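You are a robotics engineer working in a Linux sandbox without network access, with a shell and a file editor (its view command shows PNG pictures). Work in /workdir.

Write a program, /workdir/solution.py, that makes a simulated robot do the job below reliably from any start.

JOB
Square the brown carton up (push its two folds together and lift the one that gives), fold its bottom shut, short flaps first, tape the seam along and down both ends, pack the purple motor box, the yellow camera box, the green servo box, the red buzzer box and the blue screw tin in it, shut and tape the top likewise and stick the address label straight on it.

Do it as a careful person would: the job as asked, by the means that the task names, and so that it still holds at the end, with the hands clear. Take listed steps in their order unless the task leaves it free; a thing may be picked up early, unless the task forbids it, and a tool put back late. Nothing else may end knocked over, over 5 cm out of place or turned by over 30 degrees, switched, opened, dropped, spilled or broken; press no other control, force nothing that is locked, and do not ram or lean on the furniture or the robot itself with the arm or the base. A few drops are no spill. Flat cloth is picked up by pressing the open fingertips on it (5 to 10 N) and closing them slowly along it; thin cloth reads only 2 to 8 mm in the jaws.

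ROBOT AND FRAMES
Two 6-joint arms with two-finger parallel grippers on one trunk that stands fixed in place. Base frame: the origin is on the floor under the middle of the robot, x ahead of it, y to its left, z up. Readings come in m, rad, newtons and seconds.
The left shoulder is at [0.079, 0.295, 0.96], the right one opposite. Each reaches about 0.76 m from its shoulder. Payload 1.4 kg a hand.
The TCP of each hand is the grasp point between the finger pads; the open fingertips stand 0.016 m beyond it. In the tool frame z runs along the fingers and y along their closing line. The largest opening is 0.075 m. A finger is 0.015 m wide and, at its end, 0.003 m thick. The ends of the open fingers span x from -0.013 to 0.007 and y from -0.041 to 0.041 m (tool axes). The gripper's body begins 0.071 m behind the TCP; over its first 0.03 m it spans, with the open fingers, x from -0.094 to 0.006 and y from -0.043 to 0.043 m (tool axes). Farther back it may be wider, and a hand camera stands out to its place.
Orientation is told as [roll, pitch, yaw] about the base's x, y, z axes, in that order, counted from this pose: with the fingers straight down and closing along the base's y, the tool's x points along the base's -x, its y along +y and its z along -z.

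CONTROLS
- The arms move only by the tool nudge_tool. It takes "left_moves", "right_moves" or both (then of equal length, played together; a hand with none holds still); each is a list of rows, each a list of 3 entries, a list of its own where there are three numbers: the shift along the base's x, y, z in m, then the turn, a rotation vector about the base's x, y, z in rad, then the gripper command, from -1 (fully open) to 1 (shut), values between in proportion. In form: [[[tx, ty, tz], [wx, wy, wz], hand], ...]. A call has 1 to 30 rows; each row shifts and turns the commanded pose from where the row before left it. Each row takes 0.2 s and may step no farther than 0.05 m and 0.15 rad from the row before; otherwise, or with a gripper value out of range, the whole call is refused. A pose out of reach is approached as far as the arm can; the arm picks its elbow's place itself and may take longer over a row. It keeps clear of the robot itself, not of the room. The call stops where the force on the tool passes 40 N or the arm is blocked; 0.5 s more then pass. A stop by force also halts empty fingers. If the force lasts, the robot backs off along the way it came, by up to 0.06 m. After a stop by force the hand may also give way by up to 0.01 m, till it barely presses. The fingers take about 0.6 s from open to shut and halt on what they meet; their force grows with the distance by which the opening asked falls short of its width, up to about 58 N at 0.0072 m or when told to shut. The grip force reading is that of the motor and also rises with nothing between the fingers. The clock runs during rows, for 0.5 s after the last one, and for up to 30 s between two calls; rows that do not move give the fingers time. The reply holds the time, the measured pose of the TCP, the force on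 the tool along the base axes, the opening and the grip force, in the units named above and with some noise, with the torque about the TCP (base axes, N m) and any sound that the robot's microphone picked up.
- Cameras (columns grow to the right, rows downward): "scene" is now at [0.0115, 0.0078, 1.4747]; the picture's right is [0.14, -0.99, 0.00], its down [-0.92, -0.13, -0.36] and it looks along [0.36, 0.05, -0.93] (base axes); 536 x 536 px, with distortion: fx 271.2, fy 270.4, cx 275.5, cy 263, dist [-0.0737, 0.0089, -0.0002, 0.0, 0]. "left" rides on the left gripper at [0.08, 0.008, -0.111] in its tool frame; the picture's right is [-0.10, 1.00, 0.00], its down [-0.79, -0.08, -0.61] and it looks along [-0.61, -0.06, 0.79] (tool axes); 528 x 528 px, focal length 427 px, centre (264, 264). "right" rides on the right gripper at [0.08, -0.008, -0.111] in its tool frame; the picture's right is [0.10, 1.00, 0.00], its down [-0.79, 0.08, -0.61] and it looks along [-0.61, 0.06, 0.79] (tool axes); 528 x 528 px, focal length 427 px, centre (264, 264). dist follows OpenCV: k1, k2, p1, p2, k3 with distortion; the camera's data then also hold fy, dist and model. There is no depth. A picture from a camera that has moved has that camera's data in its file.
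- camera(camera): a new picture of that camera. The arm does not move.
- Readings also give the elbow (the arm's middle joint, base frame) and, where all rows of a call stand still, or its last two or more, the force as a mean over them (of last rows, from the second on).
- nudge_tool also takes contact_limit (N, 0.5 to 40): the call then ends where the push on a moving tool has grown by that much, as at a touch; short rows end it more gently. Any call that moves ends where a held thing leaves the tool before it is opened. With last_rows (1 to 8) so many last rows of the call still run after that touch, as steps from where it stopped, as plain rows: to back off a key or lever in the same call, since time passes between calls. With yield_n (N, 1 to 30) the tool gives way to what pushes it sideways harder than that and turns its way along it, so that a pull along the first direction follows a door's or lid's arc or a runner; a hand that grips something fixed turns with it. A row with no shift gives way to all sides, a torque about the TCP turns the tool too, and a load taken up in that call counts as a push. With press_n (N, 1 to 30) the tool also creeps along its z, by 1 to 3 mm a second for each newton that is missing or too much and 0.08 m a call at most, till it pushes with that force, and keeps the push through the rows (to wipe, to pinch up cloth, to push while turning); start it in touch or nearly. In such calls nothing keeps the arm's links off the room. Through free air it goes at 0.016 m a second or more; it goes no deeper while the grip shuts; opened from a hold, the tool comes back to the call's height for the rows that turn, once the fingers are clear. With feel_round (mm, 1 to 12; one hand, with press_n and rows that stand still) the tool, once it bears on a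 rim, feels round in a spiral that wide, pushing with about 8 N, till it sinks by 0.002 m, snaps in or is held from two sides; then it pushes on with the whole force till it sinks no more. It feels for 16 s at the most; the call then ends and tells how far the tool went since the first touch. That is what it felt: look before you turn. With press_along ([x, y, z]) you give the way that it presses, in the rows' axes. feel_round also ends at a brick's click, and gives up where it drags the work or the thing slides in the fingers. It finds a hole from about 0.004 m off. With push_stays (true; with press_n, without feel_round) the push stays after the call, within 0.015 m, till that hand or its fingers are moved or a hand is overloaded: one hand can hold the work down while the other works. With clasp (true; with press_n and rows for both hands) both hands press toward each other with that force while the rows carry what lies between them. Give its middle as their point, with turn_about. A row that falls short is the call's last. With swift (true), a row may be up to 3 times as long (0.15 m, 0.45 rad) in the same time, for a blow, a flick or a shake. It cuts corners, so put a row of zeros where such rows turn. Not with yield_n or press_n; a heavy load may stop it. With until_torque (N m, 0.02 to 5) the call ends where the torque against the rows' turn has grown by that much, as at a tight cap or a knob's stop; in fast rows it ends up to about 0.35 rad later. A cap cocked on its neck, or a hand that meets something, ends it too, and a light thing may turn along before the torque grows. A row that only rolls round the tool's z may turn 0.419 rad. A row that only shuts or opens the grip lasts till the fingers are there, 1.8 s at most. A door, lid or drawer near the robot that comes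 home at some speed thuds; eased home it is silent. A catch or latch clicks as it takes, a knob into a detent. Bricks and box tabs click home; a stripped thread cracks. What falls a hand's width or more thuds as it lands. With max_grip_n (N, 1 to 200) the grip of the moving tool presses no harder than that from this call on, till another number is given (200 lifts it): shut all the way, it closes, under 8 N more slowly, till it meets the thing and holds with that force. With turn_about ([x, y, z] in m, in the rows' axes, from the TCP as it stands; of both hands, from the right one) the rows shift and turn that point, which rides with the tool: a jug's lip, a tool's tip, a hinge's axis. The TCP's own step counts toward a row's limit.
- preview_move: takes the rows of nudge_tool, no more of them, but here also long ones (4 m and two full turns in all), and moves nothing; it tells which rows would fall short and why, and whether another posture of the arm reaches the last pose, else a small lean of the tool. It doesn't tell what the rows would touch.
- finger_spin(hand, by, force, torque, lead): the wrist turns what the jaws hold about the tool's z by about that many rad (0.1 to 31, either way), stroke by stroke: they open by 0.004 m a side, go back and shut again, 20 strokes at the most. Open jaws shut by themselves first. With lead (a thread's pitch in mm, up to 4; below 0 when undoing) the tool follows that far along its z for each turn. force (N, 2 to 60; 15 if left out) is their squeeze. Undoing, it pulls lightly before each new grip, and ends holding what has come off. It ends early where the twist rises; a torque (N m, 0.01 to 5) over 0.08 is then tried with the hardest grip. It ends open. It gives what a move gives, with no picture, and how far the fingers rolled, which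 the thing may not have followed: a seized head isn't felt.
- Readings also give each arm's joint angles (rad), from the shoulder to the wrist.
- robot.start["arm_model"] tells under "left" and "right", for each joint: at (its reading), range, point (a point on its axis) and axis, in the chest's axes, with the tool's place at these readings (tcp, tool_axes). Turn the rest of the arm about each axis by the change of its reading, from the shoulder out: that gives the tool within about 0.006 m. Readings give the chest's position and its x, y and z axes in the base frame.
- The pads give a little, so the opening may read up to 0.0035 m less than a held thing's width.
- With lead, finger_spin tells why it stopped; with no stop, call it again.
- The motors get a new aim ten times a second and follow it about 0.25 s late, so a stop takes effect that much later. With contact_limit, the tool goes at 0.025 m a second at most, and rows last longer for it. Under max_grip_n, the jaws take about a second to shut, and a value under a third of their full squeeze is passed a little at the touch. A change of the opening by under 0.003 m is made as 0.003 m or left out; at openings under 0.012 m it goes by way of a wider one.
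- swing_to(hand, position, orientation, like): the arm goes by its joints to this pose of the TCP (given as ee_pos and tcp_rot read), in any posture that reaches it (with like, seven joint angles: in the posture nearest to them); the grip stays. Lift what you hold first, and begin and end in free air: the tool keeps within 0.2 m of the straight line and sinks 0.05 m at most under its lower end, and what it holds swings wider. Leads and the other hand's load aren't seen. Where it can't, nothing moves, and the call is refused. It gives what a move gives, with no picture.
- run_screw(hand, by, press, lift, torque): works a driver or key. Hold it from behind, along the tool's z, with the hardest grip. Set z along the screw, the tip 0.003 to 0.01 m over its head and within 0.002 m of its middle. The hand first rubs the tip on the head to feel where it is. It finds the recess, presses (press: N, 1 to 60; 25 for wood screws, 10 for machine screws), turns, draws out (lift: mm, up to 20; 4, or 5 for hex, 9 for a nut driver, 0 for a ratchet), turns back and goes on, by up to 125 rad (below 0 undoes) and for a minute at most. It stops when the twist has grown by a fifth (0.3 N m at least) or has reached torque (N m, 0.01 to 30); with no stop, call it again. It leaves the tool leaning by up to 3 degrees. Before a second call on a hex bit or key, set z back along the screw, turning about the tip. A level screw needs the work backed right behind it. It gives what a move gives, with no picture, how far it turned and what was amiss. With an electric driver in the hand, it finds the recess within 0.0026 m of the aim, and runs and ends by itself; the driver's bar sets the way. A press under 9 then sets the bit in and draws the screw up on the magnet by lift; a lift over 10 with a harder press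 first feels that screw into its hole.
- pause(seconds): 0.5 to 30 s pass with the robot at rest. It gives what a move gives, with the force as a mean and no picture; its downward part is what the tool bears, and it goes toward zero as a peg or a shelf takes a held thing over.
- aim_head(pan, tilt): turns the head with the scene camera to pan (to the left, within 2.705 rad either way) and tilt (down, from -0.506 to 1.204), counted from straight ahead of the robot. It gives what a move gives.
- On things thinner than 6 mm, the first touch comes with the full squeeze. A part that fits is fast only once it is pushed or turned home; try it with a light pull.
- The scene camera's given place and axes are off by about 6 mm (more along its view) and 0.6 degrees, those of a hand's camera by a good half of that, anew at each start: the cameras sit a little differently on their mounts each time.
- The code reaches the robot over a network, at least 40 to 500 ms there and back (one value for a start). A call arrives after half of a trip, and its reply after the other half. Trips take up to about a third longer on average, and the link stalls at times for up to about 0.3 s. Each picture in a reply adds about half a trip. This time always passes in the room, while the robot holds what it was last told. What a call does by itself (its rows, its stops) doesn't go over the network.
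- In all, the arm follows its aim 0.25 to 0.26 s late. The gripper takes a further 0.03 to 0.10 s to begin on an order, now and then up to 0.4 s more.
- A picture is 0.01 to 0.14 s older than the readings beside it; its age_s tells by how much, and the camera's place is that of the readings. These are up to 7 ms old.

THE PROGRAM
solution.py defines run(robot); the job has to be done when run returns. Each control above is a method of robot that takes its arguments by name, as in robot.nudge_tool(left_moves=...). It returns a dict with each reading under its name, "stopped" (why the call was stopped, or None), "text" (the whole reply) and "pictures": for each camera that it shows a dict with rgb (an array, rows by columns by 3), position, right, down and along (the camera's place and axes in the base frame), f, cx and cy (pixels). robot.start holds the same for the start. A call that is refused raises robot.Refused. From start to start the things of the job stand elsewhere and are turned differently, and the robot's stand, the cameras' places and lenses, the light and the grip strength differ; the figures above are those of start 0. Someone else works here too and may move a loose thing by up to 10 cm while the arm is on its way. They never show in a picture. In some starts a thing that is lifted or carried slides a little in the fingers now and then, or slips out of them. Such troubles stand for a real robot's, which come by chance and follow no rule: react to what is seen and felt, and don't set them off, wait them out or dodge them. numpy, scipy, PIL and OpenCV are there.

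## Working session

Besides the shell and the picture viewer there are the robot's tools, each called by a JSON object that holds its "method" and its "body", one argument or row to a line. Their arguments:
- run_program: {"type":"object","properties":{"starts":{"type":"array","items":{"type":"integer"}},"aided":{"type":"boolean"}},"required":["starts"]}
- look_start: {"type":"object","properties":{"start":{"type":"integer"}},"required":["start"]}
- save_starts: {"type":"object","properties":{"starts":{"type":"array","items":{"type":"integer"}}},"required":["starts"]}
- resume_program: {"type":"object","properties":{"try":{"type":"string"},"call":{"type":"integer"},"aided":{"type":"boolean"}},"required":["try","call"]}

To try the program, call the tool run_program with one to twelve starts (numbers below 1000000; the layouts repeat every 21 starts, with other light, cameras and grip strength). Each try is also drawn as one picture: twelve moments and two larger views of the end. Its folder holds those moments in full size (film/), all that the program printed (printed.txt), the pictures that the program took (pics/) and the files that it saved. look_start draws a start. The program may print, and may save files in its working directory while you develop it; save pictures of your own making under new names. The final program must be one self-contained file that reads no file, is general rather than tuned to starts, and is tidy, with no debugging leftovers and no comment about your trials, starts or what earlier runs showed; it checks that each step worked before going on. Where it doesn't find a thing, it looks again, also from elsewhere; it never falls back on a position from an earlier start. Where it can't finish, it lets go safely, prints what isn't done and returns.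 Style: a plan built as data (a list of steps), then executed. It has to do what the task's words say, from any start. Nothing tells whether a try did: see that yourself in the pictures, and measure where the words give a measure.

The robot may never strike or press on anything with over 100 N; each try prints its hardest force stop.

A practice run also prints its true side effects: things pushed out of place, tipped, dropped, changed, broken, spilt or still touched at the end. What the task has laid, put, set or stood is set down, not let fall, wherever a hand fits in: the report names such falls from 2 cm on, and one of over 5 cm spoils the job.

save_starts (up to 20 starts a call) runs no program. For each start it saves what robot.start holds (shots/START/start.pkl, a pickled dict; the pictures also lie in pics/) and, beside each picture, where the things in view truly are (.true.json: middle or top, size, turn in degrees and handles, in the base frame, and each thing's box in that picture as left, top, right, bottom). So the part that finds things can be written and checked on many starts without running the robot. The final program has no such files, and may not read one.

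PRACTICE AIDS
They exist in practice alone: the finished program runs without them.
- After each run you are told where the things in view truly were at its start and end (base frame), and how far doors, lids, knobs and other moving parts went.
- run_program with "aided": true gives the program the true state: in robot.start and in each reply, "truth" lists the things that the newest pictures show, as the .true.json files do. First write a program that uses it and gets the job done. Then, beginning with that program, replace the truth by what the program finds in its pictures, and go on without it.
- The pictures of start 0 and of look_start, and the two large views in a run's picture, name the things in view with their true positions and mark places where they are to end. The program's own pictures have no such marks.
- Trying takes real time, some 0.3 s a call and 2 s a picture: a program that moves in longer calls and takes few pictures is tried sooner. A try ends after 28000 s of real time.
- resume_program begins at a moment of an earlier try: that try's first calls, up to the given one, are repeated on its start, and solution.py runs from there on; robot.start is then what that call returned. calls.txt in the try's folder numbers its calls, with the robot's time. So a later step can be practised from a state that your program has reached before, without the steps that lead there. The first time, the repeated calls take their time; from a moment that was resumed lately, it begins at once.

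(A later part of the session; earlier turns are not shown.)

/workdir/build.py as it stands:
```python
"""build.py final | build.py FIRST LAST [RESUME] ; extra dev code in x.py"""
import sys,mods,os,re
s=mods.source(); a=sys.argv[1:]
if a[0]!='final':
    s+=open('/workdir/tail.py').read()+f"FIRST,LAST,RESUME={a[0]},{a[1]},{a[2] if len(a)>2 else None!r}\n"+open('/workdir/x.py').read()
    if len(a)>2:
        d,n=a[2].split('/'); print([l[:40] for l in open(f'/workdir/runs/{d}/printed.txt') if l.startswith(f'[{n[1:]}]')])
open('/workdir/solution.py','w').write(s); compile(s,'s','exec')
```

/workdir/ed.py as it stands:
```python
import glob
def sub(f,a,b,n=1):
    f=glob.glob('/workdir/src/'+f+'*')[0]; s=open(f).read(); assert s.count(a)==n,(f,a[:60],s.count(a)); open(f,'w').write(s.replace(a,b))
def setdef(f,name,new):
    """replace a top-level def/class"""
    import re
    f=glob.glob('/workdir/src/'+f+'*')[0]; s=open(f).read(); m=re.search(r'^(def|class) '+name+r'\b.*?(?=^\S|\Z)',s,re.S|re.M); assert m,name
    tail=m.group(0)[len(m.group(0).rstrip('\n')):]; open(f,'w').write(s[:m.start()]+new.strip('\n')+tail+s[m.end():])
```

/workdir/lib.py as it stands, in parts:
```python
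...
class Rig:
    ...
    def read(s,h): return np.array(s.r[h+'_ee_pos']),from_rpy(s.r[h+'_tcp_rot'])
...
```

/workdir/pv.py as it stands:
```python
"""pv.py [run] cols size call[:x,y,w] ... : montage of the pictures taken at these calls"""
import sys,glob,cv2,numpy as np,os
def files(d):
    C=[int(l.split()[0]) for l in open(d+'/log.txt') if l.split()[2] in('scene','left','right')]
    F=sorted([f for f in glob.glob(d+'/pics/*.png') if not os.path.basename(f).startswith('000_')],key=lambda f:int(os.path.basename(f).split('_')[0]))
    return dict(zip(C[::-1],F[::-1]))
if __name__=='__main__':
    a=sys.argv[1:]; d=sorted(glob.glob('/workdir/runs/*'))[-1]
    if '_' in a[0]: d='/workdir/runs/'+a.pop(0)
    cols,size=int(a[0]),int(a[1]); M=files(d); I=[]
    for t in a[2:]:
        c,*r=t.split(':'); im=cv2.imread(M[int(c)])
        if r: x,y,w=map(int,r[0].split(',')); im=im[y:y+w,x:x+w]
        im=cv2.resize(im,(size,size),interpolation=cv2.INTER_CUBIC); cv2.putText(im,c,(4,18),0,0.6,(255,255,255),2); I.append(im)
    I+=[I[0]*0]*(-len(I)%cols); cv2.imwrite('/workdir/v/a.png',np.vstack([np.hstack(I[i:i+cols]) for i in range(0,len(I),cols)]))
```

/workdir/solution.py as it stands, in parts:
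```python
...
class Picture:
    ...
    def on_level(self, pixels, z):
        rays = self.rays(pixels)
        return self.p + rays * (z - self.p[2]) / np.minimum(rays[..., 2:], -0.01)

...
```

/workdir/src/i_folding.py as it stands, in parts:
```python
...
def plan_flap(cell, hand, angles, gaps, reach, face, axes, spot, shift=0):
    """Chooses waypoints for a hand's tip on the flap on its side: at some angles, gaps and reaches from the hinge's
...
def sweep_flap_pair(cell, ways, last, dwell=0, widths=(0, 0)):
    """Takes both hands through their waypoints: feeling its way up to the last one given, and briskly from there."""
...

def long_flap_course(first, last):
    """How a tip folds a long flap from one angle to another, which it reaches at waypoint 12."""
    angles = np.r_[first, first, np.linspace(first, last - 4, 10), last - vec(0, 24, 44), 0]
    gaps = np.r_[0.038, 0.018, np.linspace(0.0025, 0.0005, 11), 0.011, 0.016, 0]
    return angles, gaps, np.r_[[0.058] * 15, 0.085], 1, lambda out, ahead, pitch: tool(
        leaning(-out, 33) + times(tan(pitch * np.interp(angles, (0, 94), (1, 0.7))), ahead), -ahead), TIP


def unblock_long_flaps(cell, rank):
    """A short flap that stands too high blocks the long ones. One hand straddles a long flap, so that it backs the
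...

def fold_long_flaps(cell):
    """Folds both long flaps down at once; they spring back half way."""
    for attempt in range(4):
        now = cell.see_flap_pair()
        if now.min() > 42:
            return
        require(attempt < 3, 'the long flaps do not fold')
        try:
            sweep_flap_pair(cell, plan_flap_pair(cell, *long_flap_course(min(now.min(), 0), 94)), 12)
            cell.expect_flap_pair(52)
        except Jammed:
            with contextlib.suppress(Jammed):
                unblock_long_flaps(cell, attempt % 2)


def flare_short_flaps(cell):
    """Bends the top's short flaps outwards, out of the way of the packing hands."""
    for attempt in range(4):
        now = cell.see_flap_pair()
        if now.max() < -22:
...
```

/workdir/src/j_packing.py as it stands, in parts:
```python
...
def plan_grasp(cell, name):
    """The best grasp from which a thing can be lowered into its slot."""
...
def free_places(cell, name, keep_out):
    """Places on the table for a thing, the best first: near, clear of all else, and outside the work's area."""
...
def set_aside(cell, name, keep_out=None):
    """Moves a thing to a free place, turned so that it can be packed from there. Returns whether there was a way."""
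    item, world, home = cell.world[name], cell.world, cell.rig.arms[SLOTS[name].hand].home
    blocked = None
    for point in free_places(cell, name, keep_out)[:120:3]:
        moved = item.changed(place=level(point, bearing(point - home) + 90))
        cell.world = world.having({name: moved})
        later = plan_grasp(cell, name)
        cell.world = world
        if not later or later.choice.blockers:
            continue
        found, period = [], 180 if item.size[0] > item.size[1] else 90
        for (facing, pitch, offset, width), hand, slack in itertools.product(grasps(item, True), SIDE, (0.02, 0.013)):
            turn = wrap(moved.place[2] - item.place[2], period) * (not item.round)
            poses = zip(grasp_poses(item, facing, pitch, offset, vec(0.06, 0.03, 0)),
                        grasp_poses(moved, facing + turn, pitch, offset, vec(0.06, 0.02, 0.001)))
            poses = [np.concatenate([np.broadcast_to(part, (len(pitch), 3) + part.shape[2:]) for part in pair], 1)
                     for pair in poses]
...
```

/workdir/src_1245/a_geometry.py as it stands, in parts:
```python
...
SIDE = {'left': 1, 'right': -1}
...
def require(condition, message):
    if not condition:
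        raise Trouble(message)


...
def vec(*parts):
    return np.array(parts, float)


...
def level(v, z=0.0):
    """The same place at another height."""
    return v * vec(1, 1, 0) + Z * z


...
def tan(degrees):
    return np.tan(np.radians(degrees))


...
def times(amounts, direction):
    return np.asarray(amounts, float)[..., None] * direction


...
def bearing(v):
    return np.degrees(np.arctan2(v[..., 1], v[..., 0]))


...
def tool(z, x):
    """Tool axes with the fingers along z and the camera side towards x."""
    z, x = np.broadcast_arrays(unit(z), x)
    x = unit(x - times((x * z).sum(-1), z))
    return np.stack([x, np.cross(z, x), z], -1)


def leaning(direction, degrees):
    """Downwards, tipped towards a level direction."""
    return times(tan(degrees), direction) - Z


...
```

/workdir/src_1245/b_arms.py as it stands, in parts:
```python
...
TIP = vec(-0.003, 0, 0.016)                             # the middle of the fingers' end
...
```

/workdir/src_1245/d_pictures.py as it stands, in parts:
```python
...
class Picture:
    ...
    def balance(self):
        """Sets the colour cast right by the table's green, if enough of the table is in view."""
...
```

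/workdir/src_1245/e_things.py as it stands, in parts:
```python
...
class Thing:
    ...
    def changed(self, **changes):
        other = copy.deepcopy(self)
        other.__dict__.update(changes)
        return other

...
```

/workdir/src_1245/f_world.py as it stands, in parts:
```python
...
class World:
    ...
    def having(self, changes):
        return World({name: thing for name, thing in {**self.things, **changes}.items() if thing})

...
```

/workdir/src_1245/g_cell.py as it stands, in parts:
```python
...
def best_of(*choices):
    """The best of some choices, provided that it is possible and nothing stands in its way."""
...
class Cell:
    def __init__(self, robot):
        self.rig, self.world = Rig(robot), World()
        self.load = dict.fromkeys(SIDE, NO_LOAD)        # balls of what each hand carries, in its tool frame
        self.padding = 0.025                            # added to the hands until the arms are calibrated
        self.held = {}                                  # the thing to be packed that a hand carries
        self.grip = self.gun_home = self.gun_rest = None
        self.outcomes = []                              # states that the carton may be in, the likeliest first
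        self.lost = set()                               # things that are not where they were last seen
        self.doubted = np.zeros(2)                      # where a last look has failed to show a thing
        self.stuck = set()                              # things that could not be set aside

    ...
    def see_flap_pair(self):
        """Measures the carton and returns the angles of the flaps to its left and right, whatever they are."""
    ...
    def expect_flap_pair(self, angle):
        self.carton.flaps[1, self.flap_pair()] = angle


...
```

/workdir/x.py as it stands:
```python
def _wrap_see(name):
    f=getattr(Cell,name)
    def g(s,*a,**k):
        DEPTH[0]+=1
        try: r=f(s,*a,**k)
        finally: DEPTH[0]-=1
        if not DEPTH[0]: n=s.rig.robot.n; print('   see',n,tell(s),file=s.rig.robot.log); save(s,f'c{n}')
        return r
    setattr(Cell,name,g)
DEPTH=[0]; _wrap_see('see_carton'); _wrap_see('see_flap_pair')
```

```bash
cd /workdir; awk '($1>=615) || /see/' runs/107_start50/log.txt | cut -c1-175; python pv.py 107_start50 3 400 $(grep -E "^6[1-9][0-9] 0 scene" runs/107_start50/log.txt | awk '{printf $1":140,130,260 "}'); cat h1.txt | cut -c1-200
```

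```text
   see 604 mine 0.451,-0.001,156 sk87 fl[-1 74  0 81]
615 1151 12 fold_long_flaps:2053/sweep_flap_pair:2013 lF[-8  1 -1] o0.0 491.4,100.0,152.0 rF[ 5  1 -1] o0.0 407.3,-106.1,144.4  
616 1154 13 park:1337/travel_both:1328 lF[2 3 2] o0.0 337.5,411.3,299.7 rF[ 0  0 -4] o0.0 341.0,-416.0,293.5  
617 0 scene g:3062/see_carton:1450   
   see 617 mine 0.450,-0.006,158 sk89 fl[ 0 73  9 81] | true 0.460,-0.001,0.788,-21 up1.00 FT8 BT2
618 1159 14 approach_carton:1436/travel_both:1328 lF[-6  4 -3] o40.0 428.0,72.8,196.8 rF[ 0 -1  2] o0.0 362.5,-98.6,149.6  
619 0 scene approach_carton:1437/confirm:1412   
620 1161 1 unblock_long_flaps:2042/sweep_flap_pair:2010 lF[1 0 2] o40.0 427.3,73.7,196.3 rF[-3 -1  1] o0.0 362.4,-97.8,149.3  
621 1163 10 unblock_long_flaps:2042/sweep_flap_pair:2010 lF[-2  1  2] o40.0 426.3,82.0,119.4 rF[-4 -2 -1] o0.0 371.0,-75.9,150.7  
622 1165 4 unblock_long_flaps:2042/sweep_flap_pair:2010 lF[0 2 2] o40.0 423.9,68.5,93.9 rF[-5 -2  0] o0.0 375.5,-64.0,149.7  
623 1166 1 unblock_long_flaps:2042/sweep_flap_pair:2010 lF[-5  4  0] o40.0 424.6,67.1,92.2 rF[-4 -2 -1] o0.0 380.5,-57.3,152.6  
624 1167 1 unblock_long_flaps:2042/sweep_flap_pair:2010 lF[-6  5  0] o40.0 425.0,66.5,92.2 rF[-5 -4  0] o0.0 379.8,-54.1,147.9  
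625 1168 2 unblock_long_flaps:2042/sweep_flap_pair:2010 lF[-4  4  0] o40.0 426.2,67.8,92.3 rF[-6 -6  1] o0.0 382.9,-48.5,147.7  
626 1169 2 unblock_long_flaps:2042/sweep_flap_pair:2010 lF[-1  3  0] o40.3 427.6,70.0,92.1 rF[-7 -7  1] o0.0 385.6,-41.9,146.3  
627 1170 2 unblock_long_flaps:2042/sweep_flap_pair:2010 lF[ 2  4 -1] o40.3 428.5,72.1,92.1 rF[-7 -9  3] o0.0 386.0,-37.8,142.0  
628 1171 2 unblock_long_flaps:2042/sweep_flap_pair:2010 lF[ 0  9 -2] o40.7 428.7,72.5,92.1 rF[ -8 -11   5] o0.0 388.0,-31.3,139.5  
629 1172 2 unblock_long_flaps:2042/sweep_flap_pair:2010 lF[ 0  9 -2] o40.7 427.6,70.9,92.7 rF[-7 -8  4] o0.0 390.5,-25.3,135.8  
630 1173 1 unblock_long_flaps:2042/sweep_flap_pair:2010 lF[9 6 1] o40.7 426.6,70.8,92.3 rF[-6 -7  4] o0.0 392.8,-19.2,130.3  
631 1174 1 unblock_long_flaps:2042/sweep_flap_pair:2010 lF[ 4  9 -2] o40.7 425.2,69.1,92.5 rF[-7 -8  3] o0.0 394.0,-16.4,125.5  
632 1175 1 unblock_long_flaps:2042/sweep_flap_pair:2010 lF[-3 11 -2] o40.7 424.4,67.2,93.8 rF[-8 -9  3] o0.0 395.2,-15.1,120.8  
633 1177 10 unblock_long_flaps:2042/sweep_flap_pair:2017 lF[-2  1 -2] o40.0 430.6,72.8,193.8 rF[ 0  1 -3] o0.0 380.5,-58.6,172.6  
634 1181 14 park:1337/travel_both:1328 lF[2 1 3] o40.0 334.5,412.3,298.5 rF[-1  2 -4] o0.0 342.0,-416.0,294.3  
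635 0 scene g:3062/see_carton:1450   
   see 635 mine 0.451,0.000,160 sk89 fl[ 0 77 25 82] | true 0.462,0.005,0.788,-19 up1.00 FT26 BT2 RT83
636 1186 13 approach_carton:1436/travel_both:1328 lF[-8  1 -1] o0.0 488.4,102.4,153.4 rF[0 0 3] o0.0 413.0,-106.7,148.6  
637 0 scene approach_carton:1437/confirm:1412   
638 1187 1 fold_long_flaps:2053/sweep_flap_pair:2010 lF[ 1 -1  2] o0.0 487.8,102.6,152.8 rF[0 0 2] o0.0 413.0,-106.7,148.5  
639 1188 3 fold_long_flaps:2053/sweep_flap_pair:2010 lF[ 9 -1  0] o0.0 478.0,90.2,147.8 rF[-6 -2  1] o0.0 417.6,-89.5,151.6  
640 1189 2 fold_long_flaps:2053/sweep_flap_pair:2010 lF[ 0  1 -2] o0.0 475.1,75.0,150.9 rF[-5 -2  0] o0.0 423.6,-74.3,151.4  
641 1190 2 fold_long_flaps:2053/sweep_flap_pair:2010 lF[ 0  2 -2] o0.0 474.5,67.6,152.3 rF[-5 -3  0] o0.0 426.9,-66.2,151.1  
642 1192 2 fold_long_flaps:2053/sweep_flap_pair:2010 lF[7 2 1] o0.0 471.5,57.4,148.2 rF[-6 -5  2] o0.0 430.5,-58.0,148.8  
643 1193 2 fold_long_flaps:2053/sweep_flap_pair:2010 lF[8 4 2] o0.0 468.7,51.2,144.6 rF[-6 -4  1] o0.0 433.8,-48.8,142.8  
644 1194 2 fold_long_flaps:2053/sweep_flap_pair:2010 lF[8 3 3] o0.0 463.2,44.1,137.1 rF[-7 -6  1] o0.0 437.1,-43.1,137.7  
645 1195 2 fold_long_flaps:2053/sweep_flap_pair:2010 lF[-4 10  4] o0.0 462.7,37.3,134.6 rF[-6 -7  3] o0.0 438.5,-36.5,130.0  
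646 1196 2 fold_long_flaps:2053/sweep_flap_pair:2010 lF[-8  3  1] o0.0 457.3,18.4,125.9 rF[-6 -2  1] o0.0 446.4,-20.2,126.5  
647 1197 2 fold_long_flaps:2053/sweep_flap_pair:2010 lF[-6  3  1] o0.0 458.1,17.7,118.1 rF[ 0 -1  2] o0.0 447.0,-18.1,117.3  
648 1198 2 fold_long_flaps:2053/sweep_flap_pair:2010 lF[1 2 2] o0.0 456.7,18.3,107.2 rF[-1  0  5] o0.0 447.5,-17.5,108.6  
649 1199 2 fold_long_flaps:2053/sweep_flap_pair:2010 lF[-7  5  2] o0.0 456.6,17.4,94.0 rF[-1  2  7] o0.0 451.1,-10.3,101.7  
650 1200 2 fold_long_flaps:2053/sweep_flap_pair:2010 lF[-1  0  2] o0.0 455.8,17.1,91.3 rF[3 2 6] o0.0 446.9,-16.0,91.4  
651 1203 9 fold_long_flaps:2053/sweep_flap_pair:2017 lF[-2  0 -2] o0.0 475.5,65.2,177.3 rF[5 2 0] o0.0 429.5,-70.2,175.3  
652 1206 13 park:1337/travel_both:1328 lF[2 1 1] o0.0 332.7,406.0,297.2 rF[ 1 -1  0] o0.0 340.7,-417.1,292.9  
653 0 scene g:3062/see_carton:1450   
   see 653 mine 0.476,-0.071,158 sk89 fl[96 75 96 80] | true 0.444,-0.065,0.787,-21 up1.00 FT29 LT85 RT83
NOISE 13
   pg set_aside [  0.295  -0.155 121.675] [  0.49    0.131 100.06 ] (np.float64(0.53), np.float64(10.0), []) 
   pg pack [  0.297  -0.156 121.618] [ 0.434  0.019 88.42 ] None right m0.84@2/3 q[ 0.54  0.46  2.22  0.38  1.57 -0.01] n11/24 gap -0.001 plate@1
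   pg set_aside [  0.295  -0.155 121.675] [ 0.434  0.019 88.42 ] (np.float64(0.29), np.float64(15.0), []) 
   pg pack [  0.295  -0.154 122.373] [ 0.435  0.019 88.414] None right m0.83@2/3 q[ 0.56  0.45  2.22  0.38  1.57 -0.01] n11/24 gap 0.000 brown carton@1
0 670s/19s [1] aside blue 0.08, aside green 0.22, push 0.51,0.04,99 [2] aside yellow 0.23 [14] aside green 0.00, <the green servo box cannot be taken> FAIL @pack:2358/<lambda>:54/require:34
NOISE 14
   pg set_aside [ 0.385 -0.275 94.399] [ 0.566  0.148 73.111] (np.float64(0.55), np.float64(20.0), []) 
   pg pack [ 0.389 -0.275 93.851] [ 0.443  0.008 90.767] (np.float64(0.55), np.float64(20.0), []) 
   pg pack [ 0.389 -0.277 94.332] [ 0.443  0.007 90.538] (np.float64(0.55), np.float64(20.0), []) 
7 667s/18s [1] aside blue 0.25, aside green 0.15, aside yellow 0.04, push 0.54,0.04,83 [12] pack:l m0.06
NOISE 14
   pg set_aside [ 0.34  -0.29  92.045] [  0.438  -0.006 157.707] (np.float64(0.55), np.float64(20.0), []) 
   pg pack [ 0.341 -0.294 90.648] [ 0.439  0.025 89.304] (np.float64(0.55), np.float64(20.0), []) 
   pg pack [ 0.34  -0.294 90.535] [ 0.438  0.026 90.137] (np.float64(0.55), np.float64(20.0), []) 
14 683s/19s [1] push 0.53,0.14,108, aside blue 0.07, aside yellow 0.08, push 0.55,0.11,95 [10] aside green 0.17
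NOISE 15
   pg set_aside [ 0.415 -0.26  96.429] [ 0.481  0.133 98.185] (np.float64(0.55), np.float64(20.0), []) 
   pg set_aside [  0.4    -0.215 104.036] [ 0.452  0.031 91.343] (np.float64(0.55), np.float64(20.0), []) 
   pg pack [  0.403  -0.218 100.677] [ 0.439  0.005 90.09 ] (np.float64(0.5), np.float64(20.0), []) 
   pg pack [  0.404  -0.218 100.654] [ 0.438  0.006 89.156] (np.float64(0.53), np.float64(20.0), []) 
0 706s/22s [1] aside blue 0.08, aside green 0.13, push 0.49,0.04,100 [2] aside yellow 0.29 [5] aside green 0.05
NOISE 15
   pg set_aside [ 0.475 -0.26  95.505] [ 0.559  0.145 75.185] (np.float64(0.55), np.float64(20.0), []) 
   pg pack [ 0.478 -0.253 92.909] [ 0.443  0.012 89.478] (np.float64(0.54), np.float64(25.0), []) 
   pg pack [ 0.478 -0.252 93.035] [ 0.443  0.011 89.93 ] (np.float64(0.54), np.float64(25.0), []) 
7 668s/17s [1] aside blue 0.30, aside green 0.14, aside yellow 0.23, push 0.54,0.03,92 [12] pack:l m0.07
NOISE 15
   pg set_aside [  0.34   -0.155 117.378] [ 0.561  0.098 88.113] (np.float64(0.16), np.float64(40.0), []) 
   pg pack [  0.333  -0.154 119.646] [ 0.457  0.033 89.789] (np.float64(0.54), np.float64(25.0), []) 
   pg pack [  0.332  -0.154 119.832] [ 0.456  0.033 90.09 ] (np.float64(0.54), np.float64(25.0), []) 
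14 711s/20s [1] aside blue 0.05, push 0.53,0.14,112, aside blue 0.05, aside yellow 0.07, push 0.56,0.10,89 [2] aside green 0.04
```

View /workdir/v/a.png

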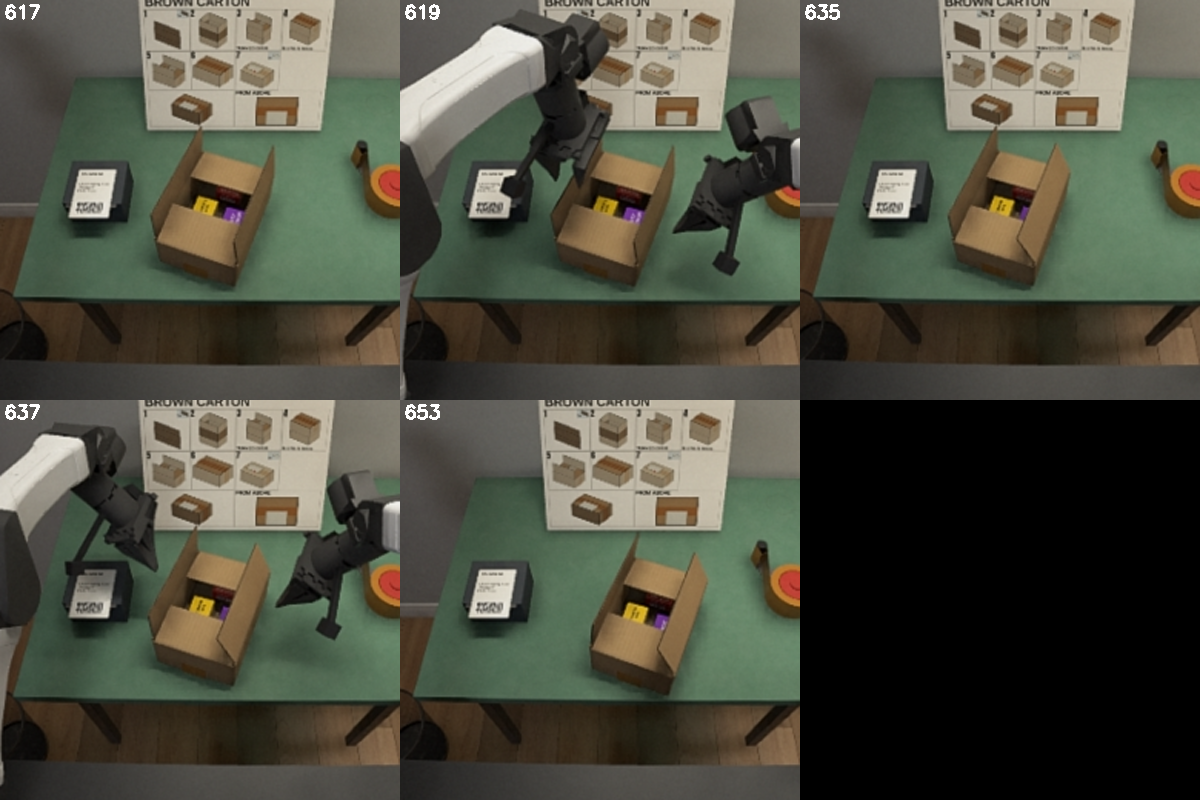

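```bash
cd /workdir; cat > e13.py <<'E'
from ed import *
setdef('i','long_flap_course','''
def long_flap_course(first, last, start=0):
    """How a tip folds a long flap from one angle to another, which it reaches at waypoint 12, with a head start."""
    angles = np.r_[np.minimum(np.r_[first, first, np.linspace(first, last - 4, 10)] + start, last - 4),
                   last - vec(0, 24, 44), 0]
    gaps = np.r_[0.038, 0.018, np.linspace(0.0025, 0.0005, 11), 0.011, 0.016, 0]
    return angles, gaps, np.r_[[0.058] * 15, 0.085], 1, lambda out, ahead, pitch: tool(
        leaning(-out, 33) + times(tan(pitch * np.interp(angles, (0, 94), (1, 0.7))), ahead), -ahead), TIP
''')
setdef('i','fold_long_flaps','''
def fold_long_flaps(cell):
    """Folds both long flaps down at once; they spring back half way. A flap that leans further than the other keeps
    its lead, so that the two pushes balance."""
    for attempt in range(4):
        now = cell.see_flap_pair()
        if now.min() > 42:
            return
        require(attempt < 3, 'the long flaps do not fold')
        starts = np.minimum(now - now.min(), 28) * (np.ptp(now) > 14)
        ways = {hand: best_of(plan_flap(cell, hand, *long_flap_course(min(now.min(), 0), 94, start))).way
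                for hand, start in zip(SIDE, starts)}
        try:
            sweep_flap_pair(cell, ways, 12)
            cell.expect_flap_pair(52)
        except Jammed:
            with contextlib.suppress(Jammed):
                unblock_long_flaps(cell, attempt % 2)
''')
sub('j','''    for point in free_places(cell, name, keep_out)[:120:3]:
        moved = item.changed(place=level(point, bearing(point - home) + 90))
        cell.world = world.having({name: moved})
        later = plan_grasp(cell, name)
        cell.world = world
''','''    for reserve, point in itertools.product((0.003, 0.0), free_places(cell, name, keep_out)[:120:3]):
        moved = item.changed(place=level(point, bearing(point - home) + 90))
        cell.world, cell.padding = world.having({name: moved}), reserve
        later = plan_grasp(cell, name)
        cell.world, cell.padding = world, 0.0
''')
sub('g',"# added to the hands until the arms are calibrated","# added to the hands, much until the arms are calibrated")
E
python e13.py; python build.py 19 19 105_start50/s18; (NOISE=13 LAST=16 python dry.py > h2.txt 2>&1 &); (NOISE=14 LAST=16 python dry.py > h3.txt 2>&1 &); sleep 1
```

```text
[]
```

{"method": "resume_program", "body": {
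  "try": "105_start50",
  "call": 604,
  "aided": true
}}

```text
start 50: the program ran to its end; ended at 1232 s after 67 calls; force stops 1, the hardest at 43 N; side effects: none; picture: runs/108_start50/film.png
truly, at the start (base frame, m): brown carton middle [0.465, 0.035, 0.742], turned -90.0 degrees; purple motor box middle [0.463, 0.357, 0.764], turned -120.0 degrees; brown carton inside top [0.425, 0.035, 0.818], turned -90.0 degrees; yellow camera box middle [0.45, -0.274, 0.758], turned -167.0 degrees; green servo box middle [0.322, -0.367, 0.757], turned 95.0 degrees; red buzzer box middle [0.347, 0.336, 0.753], turned 57.0 degrees; blue screw tin middle [0.562, -0.26, 0.756], turned 14.0 degrees; address label middle [0.495, 0.245, 0.815], turned -90.0 degrees; brown carton back bottom flap middle [0.381, -0.115, 0.751], turned to 0.0 degrees (shut 90.0, open 0.0); brown carton left bottom flap middle [0.385, 0.07, 0.748], turned to 0.0 degrees (shut 90.0, open 0.0); brown carton front bottom flap middle [0.381, 0.035, 0.742], turned to 0.0 degrees (shut 90.0, open 0.0); brown carton back wall middle [0.465, -0.115, 0.751], turned to 178.0 degrees (shut 90.0, open 0.0); brown carton left wall middle [0.465, 0.07, 0.748], turned to 2.0 degrees (shut 90.0, open 0.0); label feeder middle [0.521, 0.245, 0.777], turned -90.0 degrees; brown carton back top flap middle [0.549, -0.115, 0.751], turned to 0.0 degrees (shut 90.0, open 0.0); brown carton left top flap middle [0.545, 0.07, 0.748], turned to 0.0 degrees (shut 90.0, open 0.0)
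truly, at the end (base frame, m): brown carton middle [0.436, -0.071, 0.787], turned 160.0 degrees; yellow camera box middle [0.487, 0.028, 0.763], turned -18.0 degrees; red buzzer box middle [0.536, -0.024, 0.76], turned 70.0 degrees; address label middle [0.495, 0.245, 0.815], turned -90.0 degrees; red tape gun middle [0.521, -0.407, 0.769], turned 55.0 degrees; label feeder middle [0.521, 0.245, 0.777], turned -90.0 degrees; brown carton front top flap middle [0.446, -0.043, 0.857], turned to 50.6 degrees (shut 90.0, open 0.0); brown carton back top flap middle [0.479, 0.047, 0.859], turned to 47.8 degrees (shut 90.0, open 0.0)
truly, parts that move: brown carton back bottom flap turns from 90 (shut) to 0 (open) degrees: 0 at the start, 0 to 90 on the way, 90 at the end; brown carton left bottom flap turns from 90 (shut) to 0 (open) degrees: 0 at the start, 0 to 89.7 on the way, 89.7 at the end; brown carton front bottom flap turns from 90 (shut) to 0 (open) degrees: 0 at the start, 0 to 0 on the way, 0 at the end; brown carton back wall turns from 90 (shut) to 0 (open) degrees: 178 at the start, 90.6 to 178 on the way, 90.7 at the end; brown carton left wall turns from 90 (shut) to 0 (open) degrees: 2 at the start, 2 to 2 on the way, 2 at the end; brown carton back top flap turns from 90 (shut) to 0 (open) degrees: 0 at the start, 0 to 90.3 on the way, 47.8 at the end; brown carton left top flap turns from 90 (shut) to 0 (open) degrees: 0 at the start, 0 to 90 on the way, 87.5 at the end; brown carton front top flap turns from 90 (shut) to 0 (open) degrees: -0.5 at the start, -0.5 to 90.3 on the way, 50.6 at the end
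   ! 614 ['fold_long_flaps:2058', 'sweep_flap_pair:2010'] stopped in row 3 (right hand): the force on the tool passed its limit  
   T 614 a move was stopped in row 3 (right hand): the force on the tool passed ['fold_long_flaps:2058', 'sweep_flap_pair:2010', 'go:545']
   T 615 a move was stopped in row 3 (right hand): the force on the tool passed ['fold_long_flaps:2058', 'sweep_flap_pair:2014']
[19] c671 1232s cpu7 fold the top's long fl: mine 0.452,-0.003,159 sk89 fl[44 75 48 85] | true 0.462,0.002,0.788,-20 up1.00 FT51 BT48
```

```bash
cd /workdir; awk '($1>=635) || /see/' runs/108_start50/log.txt | cut -c1-175; cat h2.txt h3.txt | cut -c1-260
```

```text
   see 604 mine 0.451,-0.001,156 sk87 fl[-1 74  0 81]
617 0 scene g:3067/see_carton:1450   
   see 617 mine 0.451,-0.003,158 sk89 fl[ 0 72  8 81] | true 0.462,0.001,0.788,-21 up1.00 FT7 BT2 RT77
635 0 scene g:3067/see_carton:1450   
   see 635 mine 0.452,0.004,159 sk89 fl[ 0 77 25 82] | true 0.463,0.008,0.788,-20 up1.00 BT2 FT26 RT83
636 1185 13 approach_carton:1436/travel_both:1328 lF[-8  1 -1] o0.0 491.4,106.1,154.6 rF[0 0 3] o0.0 427.8,-74.6,164.8  
637 0 scene approach_carton:1437/confirm:1412   
638 1187 1 fold_long_flaps:2058/sweep_flap_pair:2010 lF[ 4 -1  0] o0.0 488.3,106.5,151.9 rF[ 0 -1  2] o0.0 427.9,-74.6,164.7  
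639 1188 3 fold_long_flaps:2058/sweep_flap_pair:2010 lF[ 9 -1  1] o0.0 482.2,93.6,150.3 rF[-5 -2  0] o0.0 427.4,-61.1,155.5  
640 1189 3 fold_long_flaps:2058/sweep_flap_pair:2010 lF[10 -1  0] o0.0 478.2,78.4,151.0 rF[-6 -3  0] o0.0 433.1,-47.0,148.0  
641 1190 2 fold_long_flaps:2058/sweep_flap_pair:2010 lF[-3  4 -2] o0.0 476.8,73.5,149.9 rF[-7 -6  5] o0.0 435.0,-41.2,145.1  
642 1191 2 fold_long_flaps:2058/sweep_flap_pair:2010 lF[9 4 4] o0.0 472.3,63.8,149.3 rF[-6 -5  4] o0.0 439.3,-31.7,136.2  
643 1192 2 fold_long_flaps:2058/sweep_flap_pair:2010 lF[2 6 3] o0.0 471.1,54.9,147.3 rF[-7 -7  2] o0.0 441.8,-27.9,126.8  
644 1194 2 fold_long_flaps:2058/sweep_flap_pair:2010 lF[6 3 4] o0.0 466.2,40.9,138.4 rF[-7 -8  3] o0.0 443.7,-22.6,118.8  
645 1195 2 fold_long_flaps:2058/sweep_flap_pair:2010 lF[8 3 5] o0.0 463.5,35.0,133.3 rF[-6 -7  4] o0.0 446.2,-15.6,111.5  
646 1196 2 fold_long_flaps:2058/sweep_flap_pair:2010 lF[-7  6  4] o0.0 461.6,29.8,126.9 rF[-2 -3  6] o0.0 448.0,-12.1,102.7  
647 1197 2 fold_long_flaps:2058/sweep_flap_pair:2010 lF[1 6 7] o0.0 459.2,24.5,118.2 rF[-1 -3  6] o0.0 449.3,-10.0,97.7  
648 1198 2 fold_long_flaps:2058/sweep_flap_pair:2010 lF[-1  5  6] o0.0 457.4,20.4,106.1 rF[2 0 3] o0.0 450.0,-10.6,95.4  
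649 1199 2 fold_long_flaps:2058/sweep_flap_pair:2010 lF[0 4 6] o0.0 456.9,18.9,97.1 rF[5 2 2] o0.0 450.5,-11.0,94.4  
650 1200 1 fold_long_flaps:2058/sweep_flap_pair:2010 lF[-6  4  6] o0.0 456.7,19.1,92.0 rF[5 1 3] o0.0 450.0,-11.2,93.2  
651 1203 9 fold_long_flaps:2058/sweep_flap_pair:2017 lF[ 1 -1 -2] o0.0 476.7,69.9,176.3 rF[5 2 0] o0.0 434.4,-64.2,180.6  
652 1206 13 park:1337/travel_both:1328 lF[3 2 2] o0.0 333.4,407.0,298.6 rF[ 3 -2  3] o0.0 345.6,-415.6,298.7  
653 0 scene g:3067/see_carton:1450   
   see 653 mine 0.452,-0.003,159 sk89 fl[41 76 47 85] | true 0.462,0.001,0.788,-20 up1.00 FT50 BT45 RT87
654 1211 13 approach_carton:1436/travel_both:1328 lF[-8  1  0] o0.0 495.0,112.8,150.7 rF[-1 -1  2] o0.0 417.6,-108.9,154.3  
655 0 scene approach_carton:1437/confirm:1412   
656 1212 1 fold_long_flaps:2058/sweep_flap_pair:2010 lF[-9  0 -1] o0.0 495.0,112.6,151.0 rF[0 0 2] o0.0 417.5,-108.9,154.2  
657 1214 4 fold_long_flaps:2058/sweep_flap_pair:2010 lF[ 9 -2  1] o0.0 481.1,89.7,148.6 rF[-5 -1  0] o0.0 418.4,-91.2,151.9  
658 1215 3 fold_long_flaps:2058/sweep_flap_pair:2010 lF[-1  2 -3] o0.0 478.3,72.9,150.8 rF[-4 -2 -1] o0.0 425.7,-76.5,152.4  
659 1216 2 fold_long_flaps:2058/sweep_flap_pair:2010 lF[ 8 -1  0] o0.0 475.4,62.2,150.6 rF[-5 -1  1] o0.0 428.6,-68.5,151.1  
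660 1217 2 fold_long_flaps:2058/sweep_flap_pair:2010 lF[-7  2 -1] o0.0 477.3,53.5,153.0 rF[-5 -2  0] o0.0 432.4,-60.5,148.2  
661 1218 2 fold_long_flaps:2058/sweep_flap_pair:2010 lF[ 8 -2  0] o0.0 464.3,46.1,141.9 rF[-5 -2  0] o0.0 435.4,-49.6,145.9  
662 1219 2 fold_long_flaps:2058/sweep_flap_pair:2010 lF[-7  2 -1] o0.0 464.1,36.2,142.1 rF[-6 -2  0] o0.0 438.4,-42.5,139.2  
663 1220 2 fold_long_flaps:2058/sweep_flap_pair:2010 lF[-1  0  3] o0.0 463.9,30.8,135.0 rF[-5 -2  0] o0.0 442.1,-34.5,133.4  
664 1221 2 fold_long_flaps:2058/sweep_flap_pair:2010 lF[0 2 4] o0.0 460.7,24.1,125.0 rF[-5 -3  2] o0.0 444.6,-28.6,125.1  
665 1222 2 fold_long_flaps:2058/sweep_flap_pair:2010 lF[-3  4  4] o0.0 459.0,18.7,114.8 rF[-4 -3  3] o0.0 446.0,-24.5,116.7  
666 1224 2 fold_long_flaps:2058/sweep_flap_pair:2010 lF[-1  3  5] o0.0 457.7,15.9,106.3 rF[ 0 -1  4] o0.0 447.2,-21.2,107.2  
667 1225 2 fold_long_flaps:2058/sweep_flap_pair:2010 lF[-3  4  6] o0.0 457.3,14.5,97.0 rF[-1 -3  6] o0.0 447.7,-19.5,96.8  
668 1226 1 fold_long_flaps:2058/sweep_flap_pair:2010 lF[-1  2  6] o0.0 457.4,14.6,92.1 rF[-1 -3  7] o0.0 447.8,-19.4,92.3  
669 1228 9 fold_long_flaps:2058/sweep_flap_pair:2017 lF[ 0 -1 -3] o0.0 481.3,76.1,174.4 rF[5 3 0] o0.0 436.5,-70.8,179.9  
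670 1232 14 park:1337/travel_both:1328 lF[4 1 3] o0.0 340.6,423.1,296.8 rF[ 4 -1  2] o0.0 345.9,-413.2,300.6  
671 0 scene g:3067/see_carton:1450   
   see 671 mine 0.452,-0.003,159 sk89 fl[44 75 48 85] | true 0.462,0.002,0.788,-20 up1.00 FT51 BT48
0 782s/25s [1] aside blue 0.08, aside green 0.22, push 0.51,0.04,99 [2] aside yellow 0.23 [14] aside green 0.18 [15] aside red 0.04
1 725s/21s [1] aside blue 0.04, aside green 0.05, aside yellow 0.06, push 0.53,0.05,109, STUCK blue 0.00, plan_opening:r m0.05
2 742s/22s [1] aside yellow 0.10, aside yellow 0.29, aside blue 0.19, push 0.49,0.03,84
3 723s/19s [1] aside yellow 0.13, aside blue 0.12, aside green 0.21, push 0.54,0.00,89
4 674s/17s [1] aside blue 0.25, slide 0.48,0.12,91, aside green 0.05 [13] aside yellow 0.04
5 720s/18s [1] aside blue 0.23, STUCK green 0.00, aside yellow 0.05, push 0.55,0.05,97 [6] aside green 0.17
6 754s/21s [1] aside blue 0.07, aside green 0.26, aside yellow 0.03, push 0.52,0.05,88 [5] aside blue 0.04
7 730s/17s [1] aside blue 0.24, aside green 0.11, aside yellow 0.18, push 0.53,0.04,86
8 717s/22s [1] aside yellow 0.08, aside blue 0.07, push 0.48,-0.04,99
9 759s/22s [1] aside blue 0.08, aside green 0.12, aside yellow 0.04, push 0.50,0.10,114, plan_opening:r m0.05 [5] aside blue 0.05
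0 784s/32s [1] aside blue 0.04, aside green 0.11, aside purple 0.06, push 0.51,0.03,106 [2] aside yellow 0.11 [15] aside red 0.02
1 749s/23s [1] aside blue 0.03, aside yellow 0.06, push 0.54,0.06,111, STUCK blue 0.00, aside green 0.06, push 0.55,0.02,92
2 741s/21s [1] aside yellow 0.10, aside yellow 0.28, aside blue 0.19, push 0.50,0.03,84
3 738s/19s [1] aside yellow 0.13, aside blue 0.13, aside green 0.22, push 0.54,-0.00,91
4 659s/17s [1] aside blue 0.25, slide 0.48,0.12,88 [13] aside yellow 0.03
5 755s/20s [1] aside blue 0.23, aside green 0.04, aside yellow 0.06, STUCK green 0.00, push 0.54,0.07,85 [8] take_gun:r m0.09 [13] aside green 0.17
6 759s/21s [1] aside blue 0.06, aside green 0.26, aside yellow 0.03, push 0.52,0.02,88 [5] aside blue 0.05
7 733s/18s [1] aside blue 0.25, aside green 0.15, aside yellow 0.04, push 0.54,0.04,92
8 719s/21s [1] aside yellow 0.08, aside blue 0.05, push 0.49,-0.04,99
9 736s/21s [1] aside blue 0.08, push 0.49,0.11,115 [2] aside green 0.12 [5] aside blue 0.05
```

```bash
cd /workdir; cp -r src src_1335; python build.py final; wc solution.py; awk 'length>120' solution.py | wc -l; grep -n -i -E "pickle|open\(|truth|debug|TODO|start [0-9]|trial" solution.py | head; head -32 solution.py; python - <<'E'
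import ast,re
s=open('/workdir/solution.py').read(); t=ast.parse(s)
names=[n.name for n in ast.walk(t) if isinstance(n,(ast.FunctionDef,ast.ClassDef))]+[x.id for n in t.body if isinstance(n,ast.Assign) for g in n.targets for x in ast.walk(g) if isinstance(x,ast.Name)]
print([n for n in set(names) if len(re.findall(r'\b'+n+r'\b',s))<2])
E
ls runs | sed 's/.*start//' | sort -n | uniq | tr '\n' ' '; cp solution.py final_1335.py
```

```text
  2987  18479 151230 solution.py
0
"""Square up, tape, pack, shut and label a carton with two arms.

The program first calibrates arms and cameras against the things on the table, then works through PLAN (at the end
of the file). Things are found by fitting their outlines in the pictures, hand poses are picked by a search over
reach and clearance, and every step is checked before the next one begins.

Lengths are in m, angles of things in degrees, joint angles in rad. A pose is (position, rotation matrix); a
waypoint may carry the opening of the jaws as a third entry.
"""
import contextlib
import copy
import functools
import itertools
from collections import namedtuple

import cv2
import numpy as np
from scipy.spatial.transform import Rotation

X, Y, Z = np.eye(3)
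TABLE = 0.74
SIDE = {'left': 1, 'right': -1}
OTHER = {'left': 'right', 'right': 'left'}

Box = namedtuple('Box', 'centre axes half')


class Trouble(Exception):
    """A step did not work out."""


def require(condition, message):
['__getitem__', 'on_level']
0 1 4 6 8 9 11 13 14 16 20 21 22 23 24 25 26 27 28 29 30 31 32 33 34 35 36 37 38 39 40 41 42 44 45 46 47 48 49 50 52 54 57 67 70 75 96 117 
```

```bash
cd /workdir; grep -n -B2 -A8 "def on_level" solution.py; grep -n "on_level" *.py | head -5
```

```text
631-        return x @ self.R[:, :2].T + self.R[:, 2]
632-
633:    def on_level(self, pixels, z):
634-        rays = self.rays(pixels)
635-        return self.p + rays * (z - self.p[2]) / np.minimum(rays[..., 2:], -0.01)
636-
637-    def likeness(self, colour):
638-        """How well each pixel matches a colour, 0 to 1."""
639-        if colour not in self.maps:
640-            hue, width, pale, vivid, dim, bright = COLOURS[colour]
641-            h, s, v = np.moveaxis(self.hsv, 2, 0)
final_1335.py:633:    def on_level(self, pixels, z):
solution.py:633:    def on_level(self, pixels, z):
```

```bash
cd /workdir; python - <<'E'
from ed import *
sub('d','''    def on_level(self, pixels, z):
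        rays = self.rays(pixels)
        return self.p + rays * (z - self.p[2]) / np.minimum(rays[..., 2:], -0.01)

''','')
E
python build.py final; grep -n "rays(" solution.py | head -4; python -c "import solution"; cp solution.py final_1335.py; rm -r src_1335; cp -r src src_1335
```

```text
121:    z, x = np.broadcast_arrays(unit(z), x)
626:    def rays(self, pixels):
710:        rays, beside = points - picture.p, picture.rays(pixels + 2 * normals)
1126:        points = np.stack(np.broadcast_arrays(*np.ogrid[0.18:1.1:step, -0.66:0.66:step], z), -1)
```

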